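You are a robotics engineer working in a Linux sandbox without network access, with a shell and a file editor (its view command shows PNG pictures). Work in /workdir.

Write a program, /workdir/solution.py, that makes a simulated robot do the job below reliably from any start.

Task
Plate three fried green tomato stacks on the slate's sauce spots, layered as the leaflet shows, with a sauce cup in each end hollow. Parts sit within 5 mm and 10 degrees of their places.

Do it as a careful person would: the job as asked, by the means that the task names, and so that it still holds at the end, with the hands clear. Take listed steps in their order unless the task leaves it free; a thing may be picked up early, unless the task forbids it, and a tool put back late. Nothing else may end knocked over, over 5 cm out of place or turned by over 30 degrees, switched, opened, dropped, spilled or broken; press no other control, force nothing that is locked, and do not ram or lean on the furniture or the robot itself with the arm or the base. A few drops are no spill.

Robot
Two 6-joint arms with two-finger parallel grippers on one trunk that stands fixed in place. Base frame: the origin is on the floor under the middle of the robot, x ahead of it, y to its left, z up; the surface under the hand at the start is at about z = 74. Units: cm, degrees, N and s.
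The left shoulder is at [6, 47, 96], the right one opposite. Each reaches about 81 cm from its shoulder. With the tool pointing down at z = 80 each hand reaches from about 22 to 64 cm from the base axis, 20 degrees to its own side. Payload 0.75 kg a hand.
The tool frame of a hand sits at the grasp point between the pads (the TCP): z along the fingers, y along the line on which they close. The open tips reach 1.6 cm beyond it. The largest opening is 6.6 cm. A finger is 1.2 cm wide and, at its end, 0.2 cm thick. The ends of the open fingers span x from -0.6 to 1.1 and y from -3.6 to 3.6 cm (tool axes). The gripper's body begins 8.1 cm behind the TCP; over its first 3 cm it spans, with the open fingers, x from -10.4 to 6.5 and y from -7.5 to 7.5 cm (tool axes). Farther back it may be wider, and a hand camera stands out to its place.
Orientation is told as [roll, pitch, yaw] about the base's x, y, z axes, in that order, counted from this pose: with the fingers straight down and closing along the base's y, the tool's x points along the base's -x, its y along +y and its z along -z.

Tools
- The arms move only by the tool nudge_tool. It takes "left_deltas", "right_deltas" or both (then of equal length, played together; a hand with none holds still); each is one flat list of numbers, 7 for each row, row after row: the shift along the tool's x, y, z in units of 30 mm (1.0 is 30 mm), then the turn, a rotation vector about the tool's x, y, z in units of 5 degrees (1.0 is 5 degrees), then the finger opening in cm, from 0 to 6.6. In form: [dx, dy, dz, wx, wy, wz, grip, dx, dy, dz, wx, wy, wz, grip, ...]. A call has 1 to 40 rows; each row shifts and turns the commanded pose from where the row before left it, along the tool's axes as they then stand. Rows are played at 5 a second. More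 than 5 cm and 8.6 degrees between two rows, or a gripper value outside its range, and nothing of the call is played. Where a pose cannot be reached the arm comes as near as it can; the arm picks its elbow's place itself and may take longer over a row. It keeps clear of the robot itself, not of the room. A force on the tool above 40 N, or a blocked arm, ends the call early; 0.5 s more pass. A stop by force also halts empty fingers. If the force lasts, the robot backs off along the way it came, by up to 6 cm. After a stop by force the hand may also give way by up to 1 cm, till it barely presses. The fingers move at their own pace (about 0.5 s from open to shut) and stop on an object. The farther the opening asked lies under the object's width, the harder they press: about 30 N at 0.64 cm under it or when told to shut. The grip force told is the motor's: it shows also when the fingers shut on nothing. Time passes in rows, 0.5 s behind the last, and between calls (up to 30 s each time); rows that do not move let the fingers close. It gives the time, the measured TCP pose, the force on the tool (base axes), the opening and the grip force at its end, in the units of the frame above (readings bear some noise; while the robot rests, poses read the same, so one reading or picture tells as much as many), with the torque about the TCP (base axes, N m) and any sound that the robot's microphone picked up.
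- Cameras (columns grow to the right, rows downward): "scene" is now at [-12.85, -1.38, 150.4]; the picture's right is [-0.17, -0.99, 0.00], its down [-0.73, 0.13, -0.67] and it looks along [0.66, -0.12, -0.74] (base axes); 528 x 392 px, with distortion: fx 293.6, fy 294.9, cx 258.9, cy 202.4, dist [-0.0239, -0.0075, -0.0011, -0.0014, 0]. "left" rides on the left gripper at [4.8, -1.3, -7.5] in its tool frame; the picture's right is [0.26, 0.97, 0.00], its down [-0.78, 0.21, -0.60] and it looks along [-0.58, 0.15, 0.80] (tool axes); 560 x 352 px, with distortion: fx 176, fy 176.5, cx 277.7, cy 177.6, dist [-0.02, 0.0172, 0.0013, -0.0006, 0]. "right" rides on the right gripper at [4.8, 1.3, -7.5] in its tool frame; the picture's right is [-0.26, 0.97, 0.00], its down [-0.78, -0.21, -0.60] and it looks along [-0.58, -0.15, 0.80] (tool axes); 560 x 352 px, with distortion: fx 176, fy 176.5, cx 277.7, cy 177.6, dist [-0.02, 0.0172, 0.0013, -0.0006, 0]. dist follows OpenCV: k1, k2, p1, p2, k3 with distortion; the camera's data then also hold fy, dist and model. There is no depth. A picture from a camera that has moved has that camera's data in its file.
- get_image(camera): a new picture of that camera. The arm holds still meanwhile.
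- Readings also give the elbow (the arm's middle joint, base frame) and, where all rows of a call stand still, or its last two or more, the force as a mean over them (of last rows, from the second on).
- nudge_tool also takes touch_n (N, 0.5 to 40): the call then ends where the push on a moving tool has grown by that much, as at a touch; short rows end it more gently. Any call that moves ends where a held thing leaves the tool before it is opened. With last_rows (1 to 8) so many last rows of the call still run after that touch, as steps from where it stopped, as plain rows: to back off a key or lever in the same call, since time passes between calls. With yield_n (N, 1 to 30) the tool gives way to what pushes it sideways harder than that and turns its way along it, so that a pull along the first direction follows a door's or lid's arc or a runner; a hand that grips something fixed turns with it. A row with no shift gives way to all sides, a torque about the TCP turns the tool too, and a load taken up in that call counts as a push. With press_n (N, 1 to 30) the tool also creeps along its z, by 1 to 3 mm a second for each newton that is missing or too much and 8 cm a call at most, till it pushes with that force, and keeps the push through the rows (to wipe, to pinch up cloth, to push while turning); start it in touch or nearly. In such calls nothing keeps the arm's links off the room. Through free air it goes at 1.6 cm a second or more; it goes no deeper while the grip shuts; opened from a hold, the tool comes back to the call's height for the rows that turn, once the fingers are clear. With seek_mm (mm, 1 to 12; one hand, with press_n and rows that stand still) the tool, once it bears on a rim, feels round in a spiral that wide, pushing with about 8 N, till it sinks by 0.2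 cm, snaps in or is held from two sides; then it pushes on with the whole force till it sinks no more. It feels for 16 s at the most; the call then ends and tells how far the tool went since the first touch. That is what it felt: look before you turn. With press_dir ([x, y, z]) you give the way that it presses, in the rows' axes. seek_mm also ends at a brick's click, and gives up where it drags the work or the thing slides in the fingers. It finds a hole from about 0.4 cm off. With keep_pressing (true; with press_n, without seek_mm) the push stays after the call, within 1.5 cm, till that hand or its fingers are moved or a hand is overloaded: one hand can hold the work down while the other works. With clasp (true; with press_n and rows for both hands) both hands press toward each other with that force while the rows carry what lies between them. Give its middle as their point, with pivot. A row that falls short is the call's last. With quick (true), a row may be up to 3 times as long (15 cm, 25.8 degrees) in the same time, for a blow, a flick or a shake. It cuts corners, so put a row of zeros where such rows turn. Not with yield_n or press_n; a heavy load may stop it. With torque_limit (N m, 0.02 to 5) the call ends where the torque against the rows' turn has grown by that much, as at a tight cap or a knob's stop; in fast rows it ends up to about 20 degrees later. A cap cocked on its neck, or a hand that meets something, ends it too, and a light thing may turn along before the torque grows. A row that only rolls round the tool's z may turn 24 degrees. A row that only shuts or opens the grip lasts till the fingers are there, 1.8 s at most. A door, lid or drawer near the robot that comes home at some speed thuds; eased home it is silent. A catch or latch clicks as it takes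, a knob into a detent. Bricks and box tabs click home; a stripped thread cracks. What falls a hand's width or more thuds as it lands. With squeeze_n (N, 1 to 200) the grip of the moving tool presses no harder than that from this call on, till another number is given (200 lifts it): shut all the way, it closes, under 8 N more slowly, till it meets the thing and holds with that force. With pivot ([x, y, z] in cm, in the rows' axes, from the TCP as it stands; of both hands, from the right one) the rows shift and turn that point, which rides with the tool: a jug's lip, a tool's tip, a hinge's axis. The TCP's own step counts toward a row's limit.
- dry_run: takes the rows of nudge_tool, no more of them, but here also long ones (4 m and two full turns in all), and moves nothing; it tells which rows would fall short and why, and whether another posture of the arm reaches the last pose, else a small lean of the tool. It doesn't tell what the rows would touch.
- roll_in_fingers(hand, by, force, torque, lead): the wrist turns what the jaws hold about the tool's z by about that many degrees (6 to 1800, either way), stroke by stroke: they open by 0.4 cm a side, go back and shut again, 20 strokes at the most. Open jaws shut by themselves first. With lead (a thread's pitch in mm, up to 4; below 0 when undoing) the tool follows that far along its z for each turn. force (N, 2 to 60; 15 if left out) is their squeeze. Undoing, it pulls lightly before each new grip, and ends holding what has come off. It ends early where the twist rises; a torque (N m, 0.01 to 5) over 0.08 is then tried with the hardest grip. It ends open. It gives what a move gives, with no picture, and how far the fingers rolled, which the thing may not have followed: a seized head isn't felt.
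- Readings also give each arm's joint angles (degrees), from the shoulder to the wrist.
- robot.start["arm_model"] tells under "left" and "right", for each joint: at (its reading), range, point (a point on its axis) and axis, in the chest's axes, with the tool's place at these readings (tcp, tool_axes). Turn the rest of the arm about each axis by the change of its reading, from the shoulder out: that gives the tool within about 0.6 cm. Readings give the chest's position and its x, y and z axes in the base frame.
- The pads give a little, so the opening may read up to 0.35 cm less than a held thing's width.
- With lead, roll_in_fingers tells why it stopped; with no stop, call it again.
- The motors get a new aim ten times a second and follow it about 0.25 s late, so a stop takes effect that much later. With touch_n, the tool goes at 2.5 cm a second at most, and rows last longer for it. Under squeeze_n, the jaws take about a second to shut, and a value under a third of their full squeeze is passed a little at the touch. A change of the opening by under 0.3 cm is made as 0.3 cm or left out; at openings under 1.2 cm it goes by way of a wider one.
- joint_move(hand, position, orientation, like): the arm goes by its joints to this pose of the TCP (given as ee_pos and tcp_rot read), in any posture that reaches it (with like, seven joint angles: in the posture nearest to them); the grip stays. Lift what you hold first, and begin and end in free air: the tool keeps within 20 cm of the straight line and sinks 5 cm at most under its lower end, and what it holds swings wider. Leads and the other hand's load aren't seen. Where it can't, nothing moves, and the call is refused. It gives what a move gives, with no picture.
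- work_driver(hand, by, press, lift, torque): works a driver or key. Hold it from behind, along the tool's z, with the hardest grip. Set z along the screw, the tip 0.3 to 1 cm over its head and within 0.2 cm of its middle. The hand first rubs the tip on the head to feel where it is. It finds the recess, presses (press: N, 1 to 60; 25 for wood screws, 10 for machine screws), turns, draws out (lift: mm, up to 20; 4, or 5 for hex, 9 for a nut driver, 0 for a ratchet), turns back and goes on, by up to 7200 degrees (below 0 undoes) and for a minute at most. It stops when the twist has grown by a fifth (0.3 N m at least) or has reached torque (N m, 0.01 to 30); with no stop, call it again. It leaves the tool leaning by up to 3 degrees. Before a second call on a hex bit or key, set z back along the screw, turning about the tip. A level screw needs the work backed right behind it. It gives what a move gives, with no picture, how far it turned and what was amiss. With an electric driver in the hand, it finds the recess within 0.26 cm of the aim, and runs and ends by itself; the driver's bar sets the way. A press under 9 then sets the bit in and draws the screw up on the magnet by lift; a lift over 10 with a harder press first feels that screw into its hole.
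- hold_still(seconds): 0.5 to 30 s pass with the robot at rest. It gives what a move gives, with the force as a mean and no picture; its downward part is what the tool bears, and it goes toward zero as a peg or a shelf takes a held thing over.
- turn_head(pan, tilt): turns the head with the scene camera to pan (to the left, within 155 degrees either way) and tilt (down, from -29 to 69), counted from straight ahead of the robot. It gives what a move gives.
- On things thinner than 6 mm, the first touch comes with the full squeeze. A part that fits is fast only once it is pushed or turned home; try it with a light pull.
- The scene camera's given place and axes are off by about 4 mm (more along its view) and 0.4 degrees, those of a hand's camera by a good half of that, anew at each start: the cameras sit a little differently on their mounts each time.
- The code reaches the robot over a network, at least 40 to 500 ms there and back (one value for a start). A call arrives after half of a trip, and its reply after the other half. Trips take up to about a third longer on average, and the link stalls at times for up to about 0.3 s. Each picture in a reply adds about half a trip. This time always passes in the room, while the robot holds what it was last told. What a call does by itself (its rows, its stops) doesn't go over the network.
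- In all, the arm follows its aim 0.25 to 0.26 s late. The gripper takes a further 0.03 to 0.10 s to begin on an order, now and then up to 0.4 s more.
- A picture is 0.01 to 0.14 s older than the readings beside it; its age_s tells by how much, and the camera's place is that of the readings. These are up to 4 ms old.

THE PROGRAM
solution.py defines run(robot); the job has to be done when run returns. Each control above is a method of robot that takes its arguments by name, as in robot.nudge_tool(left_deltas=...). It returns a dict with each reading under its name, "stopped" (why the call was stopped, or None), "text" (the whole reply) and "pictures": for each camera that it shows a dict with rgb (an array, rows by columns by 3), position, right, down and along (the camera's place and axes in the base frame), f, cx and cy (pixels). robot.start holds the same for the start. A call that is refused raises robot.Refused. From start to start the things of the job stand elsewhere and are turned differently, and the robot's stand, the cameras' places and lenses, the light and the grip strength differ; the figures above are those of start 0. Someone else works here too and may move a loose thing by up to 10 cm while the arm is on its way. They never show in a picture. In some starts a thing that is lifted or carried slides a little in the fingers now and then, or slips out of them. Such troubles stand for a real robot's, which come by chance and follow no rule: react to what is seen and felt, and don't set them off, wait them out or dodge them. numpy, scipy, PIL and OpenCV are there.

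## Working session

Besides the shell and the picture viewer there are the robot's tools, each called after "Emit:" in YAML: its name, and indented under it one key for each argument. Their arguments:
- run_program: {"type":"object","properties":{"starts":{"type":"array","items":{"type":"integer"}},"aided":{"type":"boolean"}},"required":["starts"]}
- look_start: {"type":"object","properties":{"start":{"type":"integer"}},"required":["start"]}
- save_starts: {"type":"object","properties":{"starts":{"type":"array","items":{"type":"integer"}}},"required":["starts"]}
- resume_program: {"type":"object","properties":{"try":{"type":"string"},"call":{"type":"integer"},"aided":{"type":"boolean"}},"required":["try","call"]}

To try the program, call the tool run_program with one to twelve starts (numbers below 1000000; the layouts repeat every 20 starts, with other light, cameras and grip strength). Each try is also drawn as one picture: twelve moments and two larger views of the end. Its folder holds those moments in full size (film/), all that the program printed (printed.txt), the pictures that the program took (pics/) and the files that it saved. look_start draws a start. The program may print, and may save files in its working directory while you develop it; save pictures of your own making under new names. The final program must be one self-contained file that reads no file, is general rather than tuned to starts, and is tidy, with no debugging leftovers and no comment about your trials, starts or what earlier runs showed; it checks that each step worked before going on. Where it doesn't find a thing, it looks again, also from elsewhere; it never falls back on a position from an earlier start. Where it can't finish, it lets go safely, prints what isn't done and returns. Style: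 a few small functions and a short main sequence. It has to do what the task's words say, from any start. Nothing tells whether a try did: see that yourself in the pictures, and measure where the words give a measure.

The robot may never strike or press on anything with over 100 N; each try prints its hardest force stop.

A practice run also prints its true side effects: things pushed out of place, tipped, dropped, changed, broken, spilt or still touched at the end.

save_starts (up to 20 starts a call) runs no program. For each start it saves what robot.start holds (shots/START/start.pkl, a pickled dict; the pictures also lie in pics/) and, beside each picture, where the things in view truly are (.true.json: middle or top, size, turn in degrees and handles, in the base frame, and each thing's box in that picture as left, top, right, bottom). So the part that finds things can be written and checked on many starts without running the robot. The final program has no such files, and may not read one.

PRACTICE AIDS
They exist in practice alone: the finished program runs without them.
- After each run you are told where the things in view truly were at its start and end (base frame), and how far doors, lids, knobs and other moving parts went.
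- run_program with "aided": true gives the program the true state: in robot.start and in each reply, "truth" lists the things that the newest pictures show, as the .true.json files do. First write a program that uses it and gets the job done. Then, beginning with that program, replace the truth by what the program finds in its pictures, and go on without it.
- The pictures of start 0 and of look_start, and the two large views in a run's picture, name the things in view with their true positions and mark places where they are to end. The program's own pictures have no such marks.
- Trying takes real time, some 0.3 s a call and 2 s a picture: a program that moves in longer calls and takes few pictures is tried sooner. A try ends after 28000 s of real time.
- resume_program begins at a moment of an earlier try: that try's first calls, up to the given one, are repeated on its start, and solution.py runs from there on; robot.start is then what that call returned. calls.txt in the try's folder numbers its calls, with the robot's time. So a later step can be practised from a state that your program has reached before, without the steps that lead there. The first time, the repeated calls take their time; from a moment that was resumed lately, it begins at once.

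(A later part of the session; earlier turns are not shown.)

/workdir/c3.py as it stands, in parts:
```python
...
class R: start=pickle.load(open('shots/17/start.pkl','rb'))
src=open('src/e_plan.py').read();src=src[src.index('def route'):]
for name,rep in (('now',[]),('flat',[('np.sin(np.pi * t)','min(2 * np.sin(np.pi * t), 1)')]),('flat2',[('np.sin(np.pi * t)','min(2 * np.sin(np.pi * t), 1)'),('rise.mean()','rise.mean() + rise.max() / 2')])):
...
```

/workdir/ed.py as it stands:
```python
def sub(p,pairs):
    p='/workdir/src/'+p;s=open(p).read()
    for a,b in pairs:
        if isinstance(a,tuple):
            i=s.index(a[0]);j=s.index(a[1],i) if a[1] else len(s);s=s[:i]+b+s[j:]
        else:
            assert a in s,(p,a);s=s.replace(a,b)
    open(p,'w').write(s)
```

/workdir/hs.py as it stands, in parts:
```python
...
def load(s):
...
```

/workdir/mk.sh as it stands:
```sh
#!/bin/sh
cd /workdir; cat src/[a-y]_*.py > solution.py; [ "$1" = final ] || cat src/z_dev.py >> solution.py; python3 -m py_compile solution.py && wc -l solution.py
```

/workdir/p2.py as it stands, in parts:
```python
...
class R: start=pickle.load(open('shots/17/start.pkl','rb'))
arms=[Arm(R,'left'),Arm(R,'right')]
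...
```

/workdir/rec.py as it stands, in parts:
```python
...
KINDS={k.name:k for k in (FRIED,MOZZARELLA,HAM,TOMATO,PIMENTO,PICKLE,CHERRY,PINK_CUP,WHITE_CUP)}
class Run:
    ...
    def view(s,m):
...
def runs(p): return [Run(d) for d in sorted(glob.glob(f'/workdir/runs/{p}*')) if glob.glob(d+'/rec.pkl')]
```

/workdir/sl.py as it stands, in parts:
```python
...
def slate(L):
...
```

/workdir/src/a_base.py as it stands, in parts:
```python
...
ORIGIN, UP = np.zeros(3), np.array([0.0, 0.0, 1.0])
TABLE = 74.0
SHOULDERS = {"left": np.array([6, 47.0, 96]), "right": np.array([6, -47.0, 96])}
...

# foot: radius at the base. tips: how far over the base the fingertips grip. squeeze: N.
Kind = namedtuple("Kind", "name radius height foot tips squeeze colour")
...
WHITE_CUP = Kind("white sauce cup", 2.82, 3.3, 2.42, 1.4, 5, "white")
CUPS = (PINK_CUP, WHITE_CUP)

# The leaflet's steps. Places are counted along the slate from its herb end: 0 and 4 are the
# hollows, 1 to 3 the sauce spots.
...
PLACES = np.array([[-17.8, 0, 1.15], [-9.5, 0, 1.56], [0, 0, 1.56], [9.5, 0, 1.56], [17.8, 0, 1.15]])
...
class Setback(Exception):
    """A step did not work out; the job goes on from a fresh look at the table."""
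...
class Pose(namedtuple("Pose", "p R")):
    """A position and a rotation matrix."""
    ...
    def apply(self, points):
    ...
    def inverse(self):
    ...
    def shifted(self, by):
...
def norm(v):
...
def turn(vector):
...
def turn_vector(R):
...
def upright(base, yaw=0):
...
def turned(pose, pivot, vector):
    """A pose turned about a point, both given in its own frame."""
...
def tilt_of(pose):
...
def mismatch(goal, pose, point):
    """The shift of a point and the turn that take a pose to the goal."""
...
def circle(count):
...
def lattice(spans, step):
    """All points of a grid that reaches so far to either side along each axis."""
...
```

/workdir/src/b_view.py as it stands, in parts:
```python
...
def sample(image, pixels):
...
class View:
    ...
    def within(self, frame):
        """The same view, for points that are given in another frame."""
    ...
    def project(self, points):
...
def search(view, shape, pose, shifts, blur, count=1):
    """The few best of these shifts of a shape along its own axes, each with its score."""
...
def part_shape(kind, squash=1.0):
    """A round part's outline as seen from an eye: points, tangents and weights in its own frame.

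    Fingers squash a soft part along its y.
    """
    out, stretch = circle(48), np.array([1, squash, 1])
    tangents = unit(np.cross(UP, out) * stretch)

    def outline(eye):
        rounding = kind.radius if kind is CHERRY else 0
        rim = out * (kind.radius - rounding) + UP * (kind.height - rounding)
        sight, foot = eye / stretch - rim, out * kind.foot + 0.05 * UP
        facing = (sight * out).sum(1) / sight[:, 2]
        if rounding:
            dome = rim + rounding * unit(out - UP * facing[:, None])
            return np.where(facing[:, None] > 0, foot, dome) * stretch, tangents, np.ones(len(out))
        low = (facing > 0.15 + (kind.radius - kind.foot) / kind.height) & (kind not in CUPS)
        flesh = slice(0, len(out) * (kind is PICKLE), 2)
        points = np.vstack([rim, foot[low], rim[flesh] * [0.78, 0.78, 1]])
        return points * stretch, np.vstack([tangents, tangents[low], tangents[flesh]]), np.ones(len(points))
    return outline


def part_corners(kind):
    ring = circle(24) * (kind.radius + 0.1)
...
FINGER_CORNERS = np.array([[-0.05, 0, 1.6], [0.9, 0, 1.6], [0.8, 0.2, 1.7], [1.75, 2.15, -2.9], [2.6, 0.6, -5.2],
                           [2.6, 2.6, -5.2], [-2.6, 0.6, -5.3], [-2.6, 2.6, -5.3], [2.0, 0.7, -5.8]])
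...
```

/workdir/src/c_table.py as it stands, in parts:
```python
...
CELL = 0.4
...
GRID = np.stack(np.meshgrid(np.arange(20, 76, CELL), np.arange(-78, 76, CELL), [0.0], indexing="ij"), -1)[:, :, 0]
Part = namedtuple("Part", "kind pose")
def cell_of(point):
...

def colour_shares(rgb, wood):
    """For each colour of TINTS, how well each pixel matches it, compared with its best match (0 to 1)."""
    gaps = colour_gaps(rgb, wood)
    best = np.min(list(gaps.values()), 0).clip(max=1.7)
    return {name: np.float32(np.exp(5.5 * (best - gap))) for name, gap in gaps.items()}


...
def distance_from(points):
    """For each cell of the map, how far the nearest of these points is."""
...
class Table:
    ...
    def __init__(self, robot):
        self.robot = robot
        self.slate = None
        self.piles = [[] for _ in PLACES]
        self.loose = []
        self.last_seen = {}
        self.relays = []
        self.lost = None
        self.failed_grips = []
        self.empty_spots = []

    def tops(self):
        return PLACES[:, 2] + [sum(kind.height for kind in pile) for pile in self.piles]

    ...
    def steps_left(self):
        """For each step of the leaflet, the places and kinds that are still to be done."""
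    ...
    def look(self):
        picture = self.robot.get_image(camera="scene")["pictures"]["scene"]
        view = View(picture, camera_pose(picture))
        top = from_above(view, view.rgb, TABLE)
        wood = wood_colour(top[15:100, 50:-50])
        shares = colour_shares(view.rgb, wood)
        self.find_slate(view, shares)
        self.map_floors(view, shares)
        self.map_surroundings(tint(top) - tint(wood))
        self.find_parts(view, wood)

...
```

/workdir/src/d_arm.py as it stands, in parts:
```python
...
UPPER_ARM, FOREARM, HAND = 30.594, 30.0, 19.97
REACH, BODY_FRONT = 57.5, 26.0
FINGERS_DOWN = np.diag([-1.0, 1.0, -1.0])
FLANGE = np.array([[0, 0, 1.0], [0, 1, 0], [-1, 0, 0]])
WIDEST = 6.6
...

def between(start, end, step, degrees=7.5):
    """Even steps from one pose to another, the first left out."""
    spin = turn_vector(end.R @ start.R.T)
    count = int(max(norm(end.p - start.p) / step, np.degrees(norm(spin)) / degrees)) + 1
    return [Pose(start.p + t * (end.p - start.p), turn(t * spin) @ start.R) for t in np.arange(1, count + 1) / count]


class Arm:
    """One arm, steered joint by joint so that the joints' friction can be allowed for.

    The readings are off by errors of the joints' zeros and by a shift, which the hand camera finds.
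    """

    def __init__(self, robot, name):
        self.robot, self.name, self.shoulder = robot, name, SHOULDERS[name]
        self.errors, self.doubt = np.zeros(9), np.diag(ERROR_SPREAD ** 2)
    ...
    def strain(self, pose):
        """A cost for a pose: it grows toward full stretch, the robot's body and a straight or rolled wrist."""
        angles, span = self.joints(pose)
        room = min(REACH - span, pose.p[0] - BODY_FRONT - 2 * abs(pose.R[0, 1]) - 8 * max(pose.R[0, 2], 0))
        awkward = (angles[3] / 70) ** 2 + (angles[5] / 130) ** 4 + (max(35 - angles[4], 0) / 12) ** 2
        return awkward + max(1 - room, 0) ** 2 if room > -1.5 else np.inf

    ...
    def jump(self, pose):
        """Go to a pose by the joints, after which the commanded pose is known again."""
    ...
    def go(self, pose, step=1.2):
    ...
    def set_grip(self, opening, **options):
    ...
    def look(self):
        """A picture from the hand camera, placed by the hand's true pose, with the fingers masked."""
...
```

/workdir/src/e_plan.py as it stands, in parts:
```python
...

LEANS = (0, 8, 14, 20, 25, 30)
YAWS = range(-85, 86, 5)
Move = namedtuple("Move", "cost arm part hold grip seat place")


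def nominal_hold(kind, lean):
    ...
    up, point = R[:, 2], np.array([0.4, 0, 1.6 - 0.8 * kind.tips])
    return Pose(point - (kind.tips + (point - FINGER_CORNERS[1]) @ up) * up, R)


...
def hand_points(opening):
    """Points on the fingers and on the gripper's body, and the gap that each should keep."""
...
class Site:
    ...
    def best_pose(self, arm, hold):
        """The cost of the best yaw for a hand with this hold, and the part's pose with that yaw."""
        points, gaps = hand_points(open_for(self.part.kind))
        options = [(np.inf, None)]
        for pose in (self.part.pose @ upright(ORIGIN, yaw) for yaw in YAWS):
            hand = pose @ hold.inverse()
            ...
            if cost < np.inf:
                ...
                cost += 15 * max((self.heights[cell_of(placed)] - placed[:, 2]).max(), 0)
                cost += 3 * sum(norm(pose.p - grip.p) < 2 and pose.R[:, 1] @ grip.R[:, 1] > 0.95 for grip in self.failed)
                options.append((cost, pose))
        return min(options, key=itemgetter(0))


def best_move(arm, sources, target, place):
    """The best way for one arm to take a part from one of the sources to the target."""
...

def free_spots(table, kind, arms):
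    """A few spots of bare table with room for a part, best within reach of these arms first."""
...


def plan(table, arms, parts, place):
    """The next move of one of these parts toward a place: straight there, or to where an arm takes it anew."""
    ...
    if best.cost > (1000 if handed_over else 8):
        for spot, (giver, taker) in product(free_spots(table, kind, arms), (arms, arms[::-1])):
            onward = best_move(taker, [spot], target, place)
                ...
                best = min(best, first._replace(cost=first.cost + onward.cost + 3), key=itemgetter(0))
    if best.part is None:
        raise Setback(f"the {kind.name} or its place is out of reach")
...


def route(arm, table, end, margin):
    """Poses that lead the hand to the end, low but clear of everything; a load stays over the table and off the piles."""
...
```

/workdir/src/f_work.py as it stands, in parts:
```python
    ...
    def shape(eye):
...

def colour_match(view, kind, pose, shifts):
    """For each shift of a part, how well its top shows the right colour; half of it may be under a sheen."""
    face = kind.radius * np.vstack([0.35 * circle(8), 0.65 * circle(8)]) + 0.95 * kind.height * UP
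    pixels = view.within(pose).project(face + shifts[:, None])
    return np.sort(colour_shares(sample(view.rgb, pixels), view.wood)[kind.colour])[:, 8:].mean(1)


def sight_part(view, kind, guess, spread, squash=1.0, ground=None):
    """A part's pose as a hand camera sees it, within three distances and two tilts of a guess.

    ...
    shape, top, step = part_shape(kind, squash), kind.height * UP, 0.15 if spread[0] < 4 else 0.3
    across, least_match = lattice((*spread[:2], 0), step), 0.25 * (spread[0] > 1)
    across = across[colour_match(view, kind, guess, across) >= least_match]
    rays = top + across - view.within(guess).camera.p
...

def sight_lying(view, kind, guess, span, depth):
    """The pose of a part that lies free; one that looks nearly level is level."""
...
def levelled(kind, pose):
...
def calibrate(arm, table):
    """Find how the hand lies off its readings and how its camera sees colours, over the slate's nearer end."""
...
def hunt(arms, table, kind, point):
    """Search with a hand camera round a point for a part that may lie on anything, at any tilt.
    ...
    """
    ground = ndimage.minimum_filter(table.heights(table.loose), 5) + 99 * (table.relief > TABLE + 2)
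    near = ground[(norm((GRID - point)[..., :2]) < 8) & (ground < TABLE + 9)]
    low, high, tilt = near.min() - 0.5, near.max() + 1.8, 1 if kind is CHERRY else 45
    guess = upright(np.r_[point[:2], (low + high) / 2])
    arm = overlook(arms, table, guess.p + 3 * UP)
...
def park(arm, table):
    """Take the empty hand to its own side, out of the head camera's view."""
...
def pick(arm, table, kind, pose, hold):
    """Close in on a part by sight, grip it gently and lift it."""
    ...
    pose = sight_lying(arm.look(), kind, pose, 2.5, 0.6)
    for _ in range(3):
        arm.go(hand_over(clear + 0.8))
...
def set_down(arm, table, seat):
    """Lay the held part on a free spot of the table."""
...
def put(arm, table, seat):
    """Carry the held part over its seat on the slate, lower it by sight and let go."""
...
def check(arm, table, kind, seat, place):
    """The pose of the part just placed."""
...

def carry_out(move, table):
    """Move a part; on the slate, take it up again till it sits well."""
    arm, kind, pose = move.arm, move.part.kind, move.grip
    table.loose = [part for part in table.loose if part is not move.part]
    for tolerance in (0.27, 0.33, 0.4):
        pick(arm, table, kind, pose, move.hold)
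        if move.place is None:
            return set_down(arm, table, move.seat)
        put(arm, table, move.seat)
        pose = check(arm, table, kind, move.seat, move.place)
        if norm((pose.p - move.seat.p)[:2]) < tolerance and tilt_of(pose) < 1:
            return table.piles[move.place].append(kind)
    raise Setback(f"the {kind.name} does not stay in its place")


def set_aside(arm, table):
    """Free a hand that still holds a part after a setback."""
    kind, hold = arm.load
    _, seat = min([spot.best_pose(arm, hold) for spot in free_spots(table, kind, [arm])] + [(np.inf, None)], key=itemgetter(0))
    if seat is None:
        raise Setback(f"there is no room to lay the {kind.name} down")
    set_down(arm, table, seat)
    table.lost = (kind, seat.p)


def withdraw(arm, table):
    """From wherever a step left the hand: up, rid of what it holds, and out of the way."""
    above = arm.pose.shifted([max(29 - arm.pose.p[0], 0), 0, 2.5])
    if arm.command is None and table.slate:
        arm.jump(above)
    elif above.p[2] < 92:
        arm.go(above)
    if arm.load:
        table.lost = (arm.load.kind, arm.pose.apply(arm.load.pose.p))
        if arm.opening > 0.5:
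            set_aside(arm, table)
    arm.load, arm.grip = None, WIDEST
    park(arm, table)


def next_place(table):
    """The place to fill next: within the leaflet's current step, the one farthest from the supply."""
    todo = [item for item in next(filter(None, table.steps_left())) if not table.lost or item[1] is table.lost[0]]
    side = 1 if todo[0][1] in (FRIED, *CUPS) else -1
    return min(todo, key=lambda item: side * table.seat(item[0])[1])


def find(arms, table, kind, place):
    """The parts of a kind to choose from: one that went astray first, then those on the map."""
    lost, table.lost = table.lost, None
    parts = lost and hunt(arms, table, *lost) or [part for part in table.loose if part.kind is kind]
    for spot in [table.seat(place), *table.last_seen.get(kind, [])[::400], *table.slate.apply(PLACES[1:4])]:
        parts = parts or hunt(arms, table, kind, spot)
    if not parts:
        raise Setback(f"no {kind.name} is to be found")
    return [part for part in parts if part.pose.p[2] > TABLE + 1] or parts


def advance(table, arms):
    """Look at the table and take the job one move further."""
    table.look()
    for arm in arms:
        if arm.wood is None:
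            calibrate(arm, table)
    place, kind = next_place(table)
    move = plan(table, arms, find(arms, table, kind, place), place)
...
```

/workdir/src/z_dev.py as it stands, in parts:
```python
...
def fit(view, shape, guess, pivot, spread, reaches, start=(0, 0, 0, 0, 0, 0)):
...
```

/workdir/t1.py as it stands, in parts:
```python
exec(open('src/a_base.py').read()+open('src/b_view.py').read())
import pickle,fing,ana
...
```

```bash
cd /workdir; cp -r src src_020; cat > e4.py <<'E'
from ed import sub
sub('a_base.py',[(("# foot: radius at the base.","CUPS = "),'''# foot: radius at the base. core: radius of a ring that shows on the top. tips: how far over the base
# the fingertips grip. squeeze: N; the touch passes it, so it is least for what dents most easily.
Kind = namedtuple("Kind", "name radius height foot core tips squeeze colour")
FRIED = Kind("fried tomato", 2.77, 1.36, 2.71, 0, 0.3, 2, "fried")
MOZZARELLA = Kind("mozzarella", 2.46, 1.1, 2.45, 0, 0.25, 2, "white")
HAM = Kind("ham", 2.56, 1.1, 2.48, 0, 0.25, 2, "ham")
TOMATO = Kind("red tomato", 2.67, 1.1, 2.59, 0, 0.25, 1.5, "red")
PIMENTO = Kind("pimento cheese", 2.46, 1.08, 2.35, 0, 0.25, 2, "orange")
PICKLE = Kind("pickle", 1.55, 1.0, 1.49, 1.21, 0.22, 1, "pickle")
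CHERRY = Kind("cherry tomato half", 1.45, 1.74, 1.45, 0, 0.2, 2, "yellow")
PINK_CUP = Kind("pink sauce cup", 2.82, 3.3, 2.42, 2.53, 1.4, 5, "pink")
WHITE_CUP = Kind("white sauce cup", 2.82, 3.3, 2.42, 2.53, 1.4, 5, "white")
''')])
sub('b_view.py',[(("        flesh = slice","    return outline\n\n\ndef part_corners"),'''        core = out * kind.core + UP * (kind.height - SAUCE_DEPTH * (kind in CUPS) * (facing[:, None] < 0))
        inner = slice(0, len(out) * (kind.core > 0), 2)
        points = np.vstack([rim, foot[low], core[inner]])
        return points * stretch, np.vstack([tangents, tangents[low], tangents[inner]]), np.ones(len(points))
''')])
sub('a_base.py',[("CUPS = (PINK_CUP, WHITE_CUP)\n","CUPS = (PINK_CUP, WHITE_CUP)\nSAUCE_DEPTH = 0.3\n")])
sub('d_arm.py',[("REACH, BODY_FRONT = 57.5, 26.0\n","REACH, BODY_FRONT = 57.5, 19.5\nHAND_BULGES = np.array([[5.5, 0, -12.3], [5.5, 0, -6], [1, 0, 0], *product([1.2], (-7.5, 7.5), (-4, -12))])\n"),
("pose.p[0] - BODY_FRONT - 2 * abs(pose.R[0, 1]) - 8 * max(pose.R[0, 2], 0))","pose.apply(HAND_BULGES)[:, 0].min() - BODY_FRONT)")])
sub('e_plan.py',[("LEANS = (0, 8, 14, 20, 25, 30)","LEANS = (0, 8, 14, 20, 25, 30, -10, -20)"),
("YAWS = range(-85, 86, 5)\n","YAWS = range(-85, 86, 5)\nCLASH = 35  # From this cost on, the hand would run into something.\n"),
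("(kind.tips + (point - FINGER_CORNERS[1]) @ up) * up","(kind.tips + max((point - FINGER_CORNERS[:2]) @ up)) * up"),
("options = [(np.inf, None)]\n        for pose in (self","options = [(np.inf, None)]\n        for pose in (self"),
("""                cost += 3 * sum(norm(pose.p - grip.p) < 2 and pose.R[:, 1] @ grip.R[:, 1] > 0.95 for grip in self.failed)
                options.append((cost, pose))
""","""            if cost < CLASH:
                tried = sum(norm(pose.p - grip.p) < 2 and pose.R[:, 1] @ grip.R[:, 1] > 0.95 for grip in self.failed)
                options.append((cost + 3 * tried, pose))
"""),
(("def free_spots","    for _ in range(3)"),'''def free_spots(table, part, arms):
    """A few spots of bare table with room for a part, best within reach of these arms first."""
    kind = part.kind
    room = CELL * ndimage.distance_transform_edt(table.bare & (table.heights() == TABLE)) - kind.radius
    span = np.max([norm((GRID - arm.shoulder)[..., :2]) for arm in arms], 0)
    cost = np.maximum(span - 52, 0) / 5 + np.maximum(40 - span, 0) + np.maximum(BODY_FRONT + 9 - GRID[..., 0], 0) ** 2
    cost += 8 * np.exp(-room / 0.8) + 8 * np.exp((kind.radius - table.inset) / 1.5) + 99 * (room < 0.8)
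    cost += distance_from([part.pose.p]) / 25
'''),
(("        for spot, (giver","    if best.part is None"),'''        for helpers in ([arms[0]], [arms[1]], arms):
            for spot, (giver, taker) in product(free_spots(table, parts[0], helpers), zip(helpers, helpers[::-1])):
                onward = best_move(taker, [spot], target, place)
                if onward.cost + 3 < best.cost:
                    first = best_move(giver, sources, spot, None)
                    best = min(best, first._replace(cost=first.cost + onward.cost + 3), key=itemgetter(0))
'''),
(("def route",None),'''def drop_risks(table):
    """For each cell, how hard it would be to get back a part that fell there."""
    bumps = ndimage.maximum_filter(table.heights() - table.floor, 15).clip(max=3)
    span = np.min([norm((GRID - shoulder)[..., :2]) for shoulder in SHOULDERS.values()], 0)
    return bumps ** 2 / 9 + 2 * (table.inset < 4) + np.maximum(span - REACH - 1, 0) / 3


def route(arm, table, end, margin):
    """Poses that lead the hand to the end, low but clear of everything, and a load over safe ground."""
    heights, risks = ndimage.maximum_filter(table.heights(), 7), drop_risks(table) * bool(arm.load)
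    start, step, points, options = arm.pose, 2.0 if arm.load else 3.5, hand_points(arm.opening)[0], []
    if arm.load:
        points = np.vstack([points, arm.load.pose.apply(part_corners(arm.load.kind)[:24:2])])
    for share, bow in [(0.5, 0), *product((0.2, 0.5, 0.85), (-12, -8, -4, 4, 8))]:
        via = blend(start, end, share).shifted([bow, 0, 0])
        poses = [start, *between(start, via, step), *between(via, end, step)]
        hands, path = np.array([pose.apply(points) for pose in poses]), np.array([pose.p for pose in poses])
        length = np.r_[0, np.cumsum(norm(np.diff(path[:, :2], axis=0)))]
        lack = (heights[cell_of(hands)] + margin - hands[..., 2]).max(1)
        rise = np.maximum((lack - 0.7 * abs(length - length[:, None])).max(1), 0)
        poses = [pose.shifted(up * UP) for pose, up in zip(poses, rise)]
        strain = max(min(arm.strain(pose), 50) for pose in poses)
        options.append((length[-1] / 6 + abs(bow) / 16 + rise.mean() + strain + risks[cell_of(path)].sum(), poses))
    poses = min(options, key=itemgetter(0))[1]
    return poses[1:] + between(poses[-1], end, 1.5)


''')])
sub('d_arm.py',[(("def between","class Arm"),'''def blend(start, end, share):
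    return Pose(start.p + share * (end.p - start.p), turn(share * turn_vector(end.R @ start.R.T)) @ start.R)


def between(start, end, step, degrees=7.5):
    """Even steps from one pose to another, the first left out."""
    gap = mismatch(end, start, ORIGIN)
    count = int(max(norm(gap[:3]) / step, np.degrees(norm(gap[3:])) / degrees)) + 1
    return [blend(start, end, share) for share in np.arange(1, count + 1) / count]


''')])
sub('f_work.py',[(("def colour_match","def sight_part"),'''def colour_match(view, kind, pose, shifts):
    """For each shift of a part, how well its top shows the right colour; some of it may be under a sheen."""
    face = kind.radius * np.vstack([0.35 * circle(8), 0.65 * circle(8)]) + 0.95 * kind.height * UP
    pixels = view.within(pose).project(face + shifts[:, None])
    return np.sort(colour_shares(sample(view.rgb, pixels), view.wood)[kind.colour])[:, 6:].mean(1)


'''),
("lattice((*spread[:2], 0), step), 0.25 * (spread[0] > 1)","lattice((*spread[:2], 0), step), 0.6 * (spread[0] > 1)"),
("guess, across) >= least_match]","guess, across) >= least_match / 3]"),
(("    ground = ndimage.minimum_filter(table.heights(table.loose)","    low, high"),'''    ground = ndimage.minimum_filter(table.heights(table.loose), 5) + 99 * (table.relief > TABLE + 2)
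    near = ground[(distance_from([point]) < 8) & (ground < TABLE + 9)]
'''),
(("def carry_out","def withdraw"),'''def carry_out(move, table):
    """Move a part; on the slate, take it up again till it sits well."""
    arm, kind, pose = move.arm, move.part.kind, move.grip
    table.loose = [part for part in table.loose if part is not move.part]
    for tolerance in (0.27, 0.33, 0.4):
        pick(arm, table, kind, pose, move.hold)
        if move.place is None:
            return set_down(arm, table, move.seat)
        put(arm, table, move.seat)
        table.lost = Part(kind, move.seat)
        pose = check(arm, table, kind, move.seat, move.place)
        miss = pose.p - move.seat.p
        if norm(miss[:2]) < tolerance and miss[2] < tolerance / 2 and tilt_of(pose) < 1:
            table.lost = None
            return table.piles[move.place].append(kind)
    raise Setback(f"the {kind.name} does not stay in its place")


def set_aside(arm, table):
    """Free a hand that still holds a part after a setback."""
    seats = [spot.best_pose(arm, arm.load.pose) for spot in free_spots(table, table.lost, [arm])]
    cost, seat = min(seats + [(np.inf, None)], key=itemgetter(0))
    if cost == np.inf:
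        raise Setback(f"there is no room to lay the {arm.load.kind.name} down")
    set_down(arm, table, seat)
    table.lost = Part(table.lost.kind, seat)


'''),
(("def withdraw","def run"),'''def withdraw(arm, table):
    """From wherever a step left the hand: up, rid of what it holds, and out of the way."""
    if arm.load:
        table.lost = Part(arm.load.kind, arm.pose @ arm.load.pose)
    above = arm.pose.shifted([max(29 - arm.pose.p[0], 0), 0, 2.5])
    if above.p[2] < 92:
        arm.jump(above) if arm.command is None else arm.go(above)
    if arm.load:
        arm.set_grip(0)
        if arm.opening > 0.5:
            set_aside(arm, table)
    arm.load, arm.grip = None, WIDEST
    park(arm, table)


def next_place(table):
    """The place to fill next: within the leaflet's current step, the one farthest from the supply."""
    todo = [item for item in next(filter(None, table.steps_left())) if not table.lost or item[1] is table.lost.kind]
    side = 1 if todo[0][1] in (FRIED, *CUPS) else -1
    return min(todo, key=lambda item: side * table.seat(item[0])[1])


def find(arms, table, kind, place):
    """The parts of a kind to choose from: one that went astray first, then those on the map.

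    A part on the map at which a grip has failed gets a closer look.
    """
    mapped = [part for part in table.loose if part.kind is kind]
    doubted = [part for part in mapped if any(norm((part.pose.p - grip.p)[:2]) < 2.5 for grip in table.failed_grips)]
    trusted = [part for part in mapped if not any(part is other for other in doubted)]
    parts = hunt(arms, table, kind, table.lost.pose.p) if table.lost else []
    parts, table.lost = parts or [part for part in trusted if part.pose.p[2] > TABLE + 1] or trusted, None
    for spot in [*(part.pose.p for part in doubted), table.seat(place), *table.last_seen.get(kind, [])[::400],
                 *table.slate.apply(PLACES[1:4])]:
        parts = parts or hunt(arms, table, kind, spot)
    if not parts:
        raise Setback(f"no {kind.name} is to be found")
    return parts


def advance(table, arms):
    """Look at the table and take the job one move further."""
    table.look()
    for arm in arms:
        if arm.wood is None:
            calibrate(arm, table)
    place, kind = next_place(table)
    move = plan(table, arms, find(arms, table, kind, place), place)
    try:
        carry_out(move, table)
    except Setback:
        table.failed_grips.append(move.grip)
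        raise


''')])
E
python3 e4.py && ./mk.sh; cat p2.py
```

```text
1290 solution.py
from hd import *
run=runs('016_start17')[0];r=[r for r in run.R if r['what']=='look'][-1]
f=run.files[r['n']];pic=json.load(open(f[:-4]+'.json'));pic['rgb']=cv2.imread(f)[:,:,::-1]
t=Table(Fake(pic));t.piles=[[KINDS[k] for k in p] for p in r['piles']];t.look()
class R: start=pickle.load(open('shots/17/start.pkl','rb'))
arms=[Arm(R,'left'),Arm(R,'right')]
parts=[p for p in t.loose if p.kind is PICKLE];print([p.pose.p for p in parts],r['loose'])
src=[Site(t,p) for p in parts];tg=Site(t,Part(PICKLE,upright(t.seat(3))))
print([best_move(a,src,tg,3).cost for a in arms])
for s in free_spots(t,PICKLE,arms): print(s.part.pose.p,[(round(best_move(a,src,s,None).cost,1),round(best_move(a,[s],tg,3).cost,1)) for a in arms])
cv2.imwrite('v/z.png',drawmap(t,pic,1.6))
```

```bash
cd /workdir; cat > e4.py <<'E'
from ed import sub
sub('c_table.py',[(("        self.slate = None\n","    def tops"),'''        self.slate = None
        self.piles = [[] for _ in PLACES]
        self.floor = self.relief = np.full(GRID.shape[:2], TABLE)
        self.bare = self.inset = np.zeros(GRID.shape[:2], bool)
        self.loose = []
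        self.last_seen = {}
        self.lost = None
        self.relays, self.failed_grips, self.empty_spots = [], [], []

''')])
sub('f_work.py',[(("    for tolerance in (0.27","    raise Setback(f\"the {kind.name} does not stay"),'''    for tolerance in (0.27, 0.33, 0.4):
        pick(arm, table, kind, pose, move.hold)
        table.lost = Part(kind, move.seat)
        if move.place is None:
            return set_down(arm, table, move.seat)
        put(arm, table, move.seat)
        pose = check(arm, table, kind, move.seat, move.place)
        miss = pose.p - move.seat.p
        if norm(miss[:2]) < tolerance and miss[2] < tolerance / 2 and tilt_of(pose) < 1:
            return table.piles[move.place].append(kind)
'''),
("""    if above.p[2] < 92:
        arm.jump(above) if arm.command is None else arm.go(above)
""","""    if arm.load or above.p[2] < 92:
        rise = arm.jump if arm.command is None else arm.go
        rise(above)
"""),
(("def find(","def advance"),'''def find(arms, table, kind, place):
    """The parts of a kind to choose from: one that went astray first, then those on the map.

    Where a grip has failed, a hand camera has a closer look.
    """
    def failures(part):
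        return sum(norm((part.pose.p - grip.p)[:2]) < 2.5 for grip in table.failed_grips)

    mapped = [part for part in table.loose if part.kind is kind]
    mapped = [part for part in mapped if part.pose.p[2] > TABLE + 1] or mapped
    parts = [part for part in hunt(arms, table, kind, table.lost.pose.p) if failures(part) < 3] if table.lost else []
    table.lost = parts[0] if parts else None
    parts = parts or [part for part in mapped if not failures(part)]
    for spot in [*(part.pose.p for part in mapped), table.seat(place), *table.last_seen.get(kind, [])[::400],
                 *table.slate.apply(PLACES[1:4])]:
        parts = parts or hunt(arms, table, kind, spot)
    if not parts:
        raise Setback(f"no {kind.name} is to be found")
    return parts


'''),
("""        table.failed_grips.append(move.grip)
        raise
""","""        table.failed_grips.append(move.grip)
        raise
    table.lost, table.failed_grips = None, []
""")])
E
python3 e4.py && ./mk.sh; cat > r2.py <<'E'
from rec import *
from multiprocessing import Pool
def one(a):
    run,r=a;v=run.view(r['view']);k=KINDS[r['kind']];n=r['view']['pic']['_n'];sp=(8,8,*r['spread'][2:]);t0=time.time()
    g=r['k']['ground'] if '020' in run.d else ndimage.minimum_filter(r['k']['ground'],5)
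    try:p=levelled(k,sight_part(v,k,Pose(*r['pose']),sp,ground=g))
    except Setback:p=None
    o=levelled(k,Pose(*r['out'])) if 'out' in r else None
    if not r['truth']: return run.d[-2:],n,k.name[:6],p and (p.p.round(1),round(tilt_of(p))),o and (o.p.round(1),round(tilt_of(o))),0
    sl=[q for q in run.R if q['what']=='look' and q['n']<=n and q.get('truth')][-1];ts=[t for t in sl['truth'] if 'slate' in t['name']][0];off=sl['slate'][0][:2]-ts['centre'][:2]
    T=[t for t in r['truth']+sl['truth'] if k.name.split()[0] in t['name']]
    def f(p):
        if p is None:return None
        if not T:return '?'
        t=min(T,key=lambda t:norm(np.r_[t['centre'][:2]+off,t['centre'][2]]-p.apply(k.height/2*UP)));e=p.apply(k.height/2*UP)-np.r_[t['centre'][:2]+off,t['centre'][2]]
        return round(float(norm(e[:2])),1),round(float(e[2]),1),round(tilt_of(p)),t['tilt']
    return run.d[-2:],n,k.name[:6],f(p),f(o),round(time.time()-t0,1)
J=[]
for run in runs(sys.argv[1]):
    J+=[(run,r) for r in run.R if r['what']=='part' and r['k']]
R=Pool(2).map(one,J,1)
ok=lambda f:f and f!='?' and len(f)==4 and f[0]<1.2 and abs(f[1])<.6 and abs(f[2]-f[3])<9
print(len(R),'new ok',sum(bool(ok(r[3])) for r in R),'old ok',sum(bool(ok(r[4])) for r in R),'time',np.mean([r[5] for r in R]),max(r[5] for r in R))
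for r in R:
    if not ok(r[3]) and (r[3] or r[4]):print(*r[:5])
E
python3 r2.py 020 | grep -v "^90"; python3 r2.py 016
```

```text
1294 solution.py
26 new ok 0 old ok 0 time 0.0 0
41 383 cherry None (array([43. ,  4.3, 79.9]), 0)
41 393 cherry (array([36.9, -1.6, 75.2]), 0) (array([36.9, -1.6, 75.2]), 0)
41 475 white  (array([ 57.2, -51.6,  76.1]), 50) (array([ 57.2, -52. ,  75.4]), 50)
41 485 white  (array([ 61.8, -62.1,  77. ]), 37) (array([ 61.5, -62. ,  77.2]), 38)
45 59 fried  (array([55.2, 39.6, 74. ]), 0) (array([55.2, 39.6, 74. ]), 0)
48 190 red to (array([37. , -5.8, 77.9]), 54) (array([37. , -5.8, 77.9]), 54)
48 200 red to None (array([44.4, -5.6, 80.2]), 41)
48 210 red to None (array([44.5, -5.7, 80.3]), 47)
48 221 red to (array([46.1,  2.5, 75.8]), 33) (array([44.6, -5.6, 80.4]), 43)
48 231 red to None (array([44.5, -5.8, 80.3]), 51)
49 351 pickle (array([23.5,  5.1, 73.7]), 0) (array([23.5,  5.1, 73.7]), 0)
53 256 red to (array([ 44. , -23.1,  74. ]), 0) (array([ 44. , -23.1,  74. ]), 0)
59 448 pink s (array([ 57.6, -51.2,  74. ]), 0) (array([ 57.6, -51.2,  74.1]), 0)
68 new ok 45 old ok 41 time 5.322058823529412 41.9
16 495 pickle (0.1, -0.5, 22, 37) (0.1, -0.5, 22, 37)
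16 675 white  ? ?
17 116 mozzar (9.3, 9.5, 47, 0) None
17 471 pickle (0.2, -0.0, 20, 0) (0.2, -0.2, 22, 0)
18 50 fried  (0.3, 1.4, 19, 0) (0.3, 1.4, 19, 0)
18 470 pickle (0.2, -0.4, 12, 0) (0.2, -0.5, 25, 0)
19 127 mozzar None (4.4, 0.2, 0, 1)
22 377 fried  (0.3, -0.2, 22, 34) (0.3, -0.2, 22, 34)
22 393 fried  (0.2, -0.3, 23, 35) (0.2, -0.3, 23, 35)
t4 507 cherry (0.5, -0.4, 0, 17) (0.5, -0.4, 0, 17)
```

```bash
cd /workdir; cat > e4.py <<'E'
from ed import sub
sub('c_table.py',[('def colour_shares(rgb, wood):','def colour_shares(rgb, wood, leeway):'),(".clip(max=1.7)",".clip(max=leeway)"),("colour_shares(view.rgb, wood)","colour_shares(view.rgb, wood, 1.7)")])
sub('f_work.py',[("colour_shares(sample(view.rgb, pixels), view.wood)","colour_shares(sample(view.rgb, pixels), view.wood, 0.8)"),
(("def sight_part","def sight_lying"),'''def unrest(kind, pose, ground):
    """How far a part would sink into the least height of the ground, or float over its greatest."""
    foot = pose.apply(kind.foot * circle(12))
    foot = foot[np.argsort(foot[:, 2])]
    least, greatest = (heights[cell_of(foot)] - foot[:, 2] for heights in ground)
    return max(least.max() - 0.3, 0) + max(-greatest[:6].max() - 0.6, -greatest[6:].max() - 0.6, 0)


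def sight_part(view, kind, guess, spread, squash=1.0, ground=None):
    """A part's pose as a hand camera sees it, within three distances and two tilts of a guess.

    With maps of the ground, only poses that rest on it count.
    """
    shape, top, step = part_shape(kind, squash), kind.height * UP, 0.15 if spread[0] < 4 else 0.3
    across, least_match = lattice((*spread[:2], 0), step), 0.6 * (spread[0] > 1)
    across = across[colour_match(view, kind, guess, across) >= least_match / 3]
    rays = top + across - view.within(guess).camera.p
    shifts = (across + lattice(spread[2:3], step)[:, None] * rays / abs(rays[:, 2:])).reshape(-1, 3)
    if ground:
        bases = guess.apply(shifts)
        least, greatest = (heights[cell_of(bases)] - bases[:, 2] for heights in ground)
        shifts = shifts[(least < 0.6) & (greatest > -2)]
    starts, options = [], []
    for tilt in np.radians(lattice((*spread[3:], 0), 15)) if len(shifts) else ():
        found = search(view, shape, turned(guess, top, tilt), shifts @ turn(tilt), 10 * step, 4)
        starts += [(score - 0.1 * norm(tilt), [*turn(tilt) @ shift, *tilt]) for score, shift in found]
    for start in [start for _, start in sorted(starts)[::-1][:12]] + [np.zeros(6)] * (not ground):
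        pose, support = fit(view, shape, guess, top, (*spread, 0.01), (4, 3, 2, 2, 2), start)
        support -= 0.1 + 0.3 * unrest(kind, pose, ground) if ground else 0
        if support > 0.55 and colour_match(view, kind, pose, ORIGIN[None])[0] >= least_match:
            options.append((support - 0.08 * norm(guess.inverse().apply(pose.p) / spread[:3]) - 0.003 * tilt_of(pose), pose))
    if not options:
        raise Setback(f"the {kind.name} is not where it was expected")
    return max(options, key=itemgetter(0))[1]


'''),
(("    ground = ndimage.minimum_filter(table.heights(table.loose)","    guess = upright(np.r_"),'''    least = ndimage.minimum_filter(table.heights(table.loose), 5) + 99 * (table.relief > TABLE + 2)
    ground, near = (least, ndimage.maximum_filter(table.heights(), 5)), least[(distance_from([point]) < 8) & (least < TABLE + 9)]
    low, high, tilt = near.min() - 0.5, near.max() + 1.8, 1 if kind is CHERRY else 45
''')])
E
python3 e4.py; ./mk.sh; python3 - <<'E'
s=open('/workdir/r2.py').read()
s=s.replace("    try:p=","""    lk=[q for q in run.R if q['what']=='look' and q['n']<=n][-1];h=np.where(g>170,g-99,g);h=ndimage.maximum_filter(h,5)
    for nm,b in lk['loose']: h=np.maximum(h,(norm((GRID-b)[...,:2])<KINDS[nm].radius)*(b[2]+KINDS[nm].height))
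    g=(g,ndimage.maximum_filter(h,5))
    try:p=""",1)
open('/workdir/r2.py','w').write(s)
E
python3 r2.py 020 | grep -v "^90"; python3 r2.py 016
```

```text
1301 solution.py
26 new ok 0 old ok 0 time 0.0 0
41 383 cherry None (array([43. ,  4.3, 79.9]), 0)
41 393 cherry (array([36.9, -1.6, 75.2]), 0) (array([36.9, -1.6, 75.2]), 0)
41 475 white  None (array([ 57.2, -52. ,  75.4]), 50)
41 485 white  None (array([ 61.5, -62. ,  77.2]), 38)
45 59 fried  (array([55.2, 39.6, 74. ]), 0) (array([55.2, 39.6, 74. ]), 0)
48 190 red to None (array([37. , -5.8, 77.9]), 54)
48 200 red to None (array([44.4, -5.6, 80.2]), 41)
48 210 red to None (array([44.5, -5.7, 80.3]), 47)
48 221 red to None (array([44.6, -5.6, 80.4]), 43)
48 231 red to None (array([44.5, -5.8, 80.3]), 51)
49 351 pickle None (array([23.5,  5.1, 73.7]), 0)
53 256 red to (array([ 44. , -23.1,  74. ]), 0) (array([ 44. , -23.1,  74. ]), 0)
59 448 pink s (array([ 57.6, -51.2,  74. ]), 0) (array([ 57.6, -51.2,  74.1]), 0)
68 new ok 45 old ok 41 time 4.220588235294118 15.9
16 495 pickle (0.1, -0.5, 22, 37) (0.1, -0.5, 22, 37)
16 675 white  ? ?
17 471 pickle (0.2, -0.0, 20, 0) (0.2, -0.2, 22, 0)
18 50 fried  (0.3, 1.4, 19, 0) (0.3, 1.4, 19, 0)
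18 470 pickle (0.2, -0.4, 12, 0) (0.2, -0.5, 25, 0)
19 127 mozzar None (4.4, 0.2, 0, 1)
22 377 fried  (0.3, -0.2, 22, 34) (0.3, -0.2, 22, 34)
22 393 fried  (0.2, -0.3, 23, 35) (0.2, -0.3, 23, 35)
t4 507 cherry (0.5, -0.4, 0, 17) (0.5, -0.4, 0, 17)
```

```bash
cd /workdir && ls && cat mk.sh && wc -l src/*.py && cat src/a_base.py
```

```text
S.pkl
__pycache__
a1.py
a2.py
ana.py
b1.py
c1.py
c2.py
c3.py
cm.py
common.py
cupr.py
dent.py
dl.py
e1.py
e2.py
e3.py
e4.py
ed.py
exp_base.py
fing.pkl
fing.py
fing2.py
fing3.py
fing4.py
h1.py
h2.py
h3.py
h4.py
hc.py
hd.py
heads.pkl
hs.py
j1.py
kin.py
lagfit.py
lay.py
lib.py
mk.sh
ov.py
p1.py
p2.py
pics
pk.py
q1.py
r1.py
r2.py
r3.py
rec.py
rect.py
rep.py
routes.pkl
runs
s1.py
s2.py
s3.py
sheet.py
shots
shp.py
sl.py
solution.py
src
src_020
st.pkl
start0
t1.py
t2.py
t3.py
t4.py
tr.py
v
vis.py
#!/bin/sh
cd /workdir; cat src/[a-y]_*.py > solution.py; [ "$1" = final ] || cat src/z_dev.py >> solution.py; python3 -m py_compile solution.py && wc -l solution.py
  146 src/a_base.py
  198 src/b_view.py
  225 src/c_table.py
  176 src/d_arm.py
  126 src/e_plan.py
  319 src/f_work.py
  111 src/z_dev.py
 1301 total
"""Plate three fried green tomato stacks and two sauce cups on the slate.

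The head camera maps the table; the hand cameras guide each grip and each placing by fitting the
known outlines of the parts and of the slate. Lengths are in cm, in the robot's base frame.
"""
from collections import namedtuple
from copy import copy
from itertools import product
from operator import itemgetter

import cv2
import numpy as np
from scipy import ndimage
from scipy.optimize import linear_sum_assignment
from scipy.spatial import cKDTree
from scipy.spatial.transform import Rotation

ORIGIN, UP = np.zeros(3), np.array([0.0, 0.0, 1.0])
TABLE = 74.0
SHOULDERS = {"left": np.array([6, 47.0, 96]), "right": np.array([6, -47.0, 96])}

# ---------------------------------------------------------------- the things of the job

# foot: radius at the base. core: radius of a ring that shows on the top. tips: how far over the base
# the fingertips grip. squeeze: N; the touch passes it, so it is least for what dents most easily.
Kind = namedtuple("Kind", "name radius height foot core tips squeeze colour")
FRIED = Kind("fried tomato", 2.77, 1.36, 2.71, 0, 0.3, 2, "fried")
MOZZARELLA = Kind("mozzarella", 2.46, 1.1, 2.45, 0, 0.25, 2, "white")
HAM = Kind("ham", 2.56, 1.1, 2.48, 0, 0.25, 2, "ham")
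TOMATO = Kind("red tomato", 2.67, 1.1, 2.59, 0, 0.25, 1.5, "red")
PIMENTO = Kind("pimento cheese", 2.46, 1.08, 2.35, 0, 0.25, 2, "orange")
PICKLE = Kind("pickle", 1.55, 1.0, 1.49, 1.21, 0.22, 1, "pickle")
CHERRY = Kind("cherry tomato half", 1.45, 1.74, 1.45, 0, 0.2, 2, "yellow")
PINK_CUP = Kind("pink sauce cup", 2.82, 3.3, 2.42, 2.53, 1.4, 5, "pink")
WHITE_CUP = Kind("white sauce cup", 2.82, 3.3, 2.42, 2.53, 1.4, 5, "white")
CUPS = (PINK_CUP, WHITE_CUP)
SAUCE_DEPTH = 0.3

# The leaflet's steps. Places are counted along the slate from its herb end: 0 and 4 are the
# hollows, 1 to 3 the sauce spots.
RECIPE = [
    {1: FRIED, 2: FRIED, 3: FRIED},
    {1: MOZZARELLA, 2: HAM, 3: MOZZARELLA},
    {1: TOMATO, 2: PIMENTO, 3: TOMATO},
    {1: FRIED, 2: FRIED, 3: FRIED},
    {1: PICKLE, 2: CHERRY, 3: PICKLE},
    {0: PINK_CUP, 4: WHITE_CUP},
]

# The slate, in its own frame: x along it, away from the herbs, z up from the table.
SLATE_HALF = np.array([22.0, 6.8])
SLATE_TOP = 1.5
PLACES = np.array([[-17.8, 0, 1.15], [-9.5, 0, 1.56], [0, 0, 1.56], [9.5, 0, 1.56], [17.8, 0, 1.15]])
HOLLOW_RADIUS = 2.6
HERBS = np.array([-16.5, -5.0, SLATE_TOP])
TRAY_FLOOR, TRAY_RIM = 0.37, 1.5

# Colours as logarithms of red/green, blue/green and green, each less that of the table's wood.
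TINTS = {
    "wood": (0, 0, 0), "blue": (-0.58, 0.68, -0.23), "teal": (-0.69, 0.45, 0.26),
    "slate": (-0.29, 0.49, -0.62), "spot": (0.03, 0.1, 0.24), "herb": (-0.77, -0.11, -0.04),
    "fried": (0.03, -0.27, 0.01), "white": (-0.29, 0.42, 0.52), "ham": (0.13, 0.44, 0.08),
    "red": (0.8, 0.16, -0.7), "orange": (0.24, -0.25, 0.04), "pickle": (-0.36, -0.21, 0.25),
    "yellow": (-0.08, -0.55, 0.28), "pink": (0.09, 0.22, 0.12),
}
SHADE = 0.78  # A part under a hand gets this share of the light that the table round it gets.
GLOSSY = ("red", "orange", "pickle", "yellow")


class Setback(Exception):
    """A step did not work out; the job goes on from a fresh look at the table."""


# ---------------------------------------------------------------- geometry

class Pose(namedtuple("Pose", "p R")):
    """A position and a rotation matrix."""

    def __matmul__(self, other):
        return Pose(self.apply(other.p), self.R @ other.R)

    def apply(self, points):
        return points @ self.R.T + self.p

    def inverse(self):
        return Pose(-self.p @ self.R, self.R.T)

    def shifted(self, by):
        return Pose(self.p + by, self.R)


def norm(v):
    return np.linalg.norm(v, axis=-1)


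def unit(v):
    return v / (norm(v)[..., None] + 1e-12)


def turn(vector):
    return Rotation.from_rotvec(vector).as_matrix()


def turn_vector(R):
    return Rotation.from_matrix(R).as_rotvec()


def about(axis, degrees):
    return turn(np.eye(3)[axis] * np.radians(degrees))


def swing(start, end):
    """The least rotation that takes one direction to another."""
    cross = np.cross(start, end)
    return turn(unit(cross) * np.arctan2(norm(cross), start @ end))


def upright(base, yaw=0):
    return Pose(np.array(base, float), about(2, yaw))


def turned(pose, pivot, vector):
    """A pose turned about a point, both given in its own frame."""
    return pose @ Pose(pivot, turn(vector)) @ upright(-pivot)


def tilt_of(pose):
    return np.degrees(np.arccos(min(pose.R[2, 2], 1)))


def mismatch(goal, pose, point):
    """The shift of a point and the turn that take a pose to the goal."""
    return np.r_[goal.apply(point) - pose.apply(point), turn_vector(goal.R @ pose.R.T)]


def circle(count):
    angle = np.linspace(0, 2 * np.pi, count, endpoint=False)
    return np.c_[np.cos(angle), np.sin(angle), np.zeros(count)]


def lattice(spans, step):
    """All points of a grid that reaches so far to either side along each axis."""
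    ticks = [np.arange(-round(span / step), round(span / step) + 1) * step for span in spans]
    return np.stack(np.meshgrid(*ticks), -1).reshape(-1, len(spans))
```

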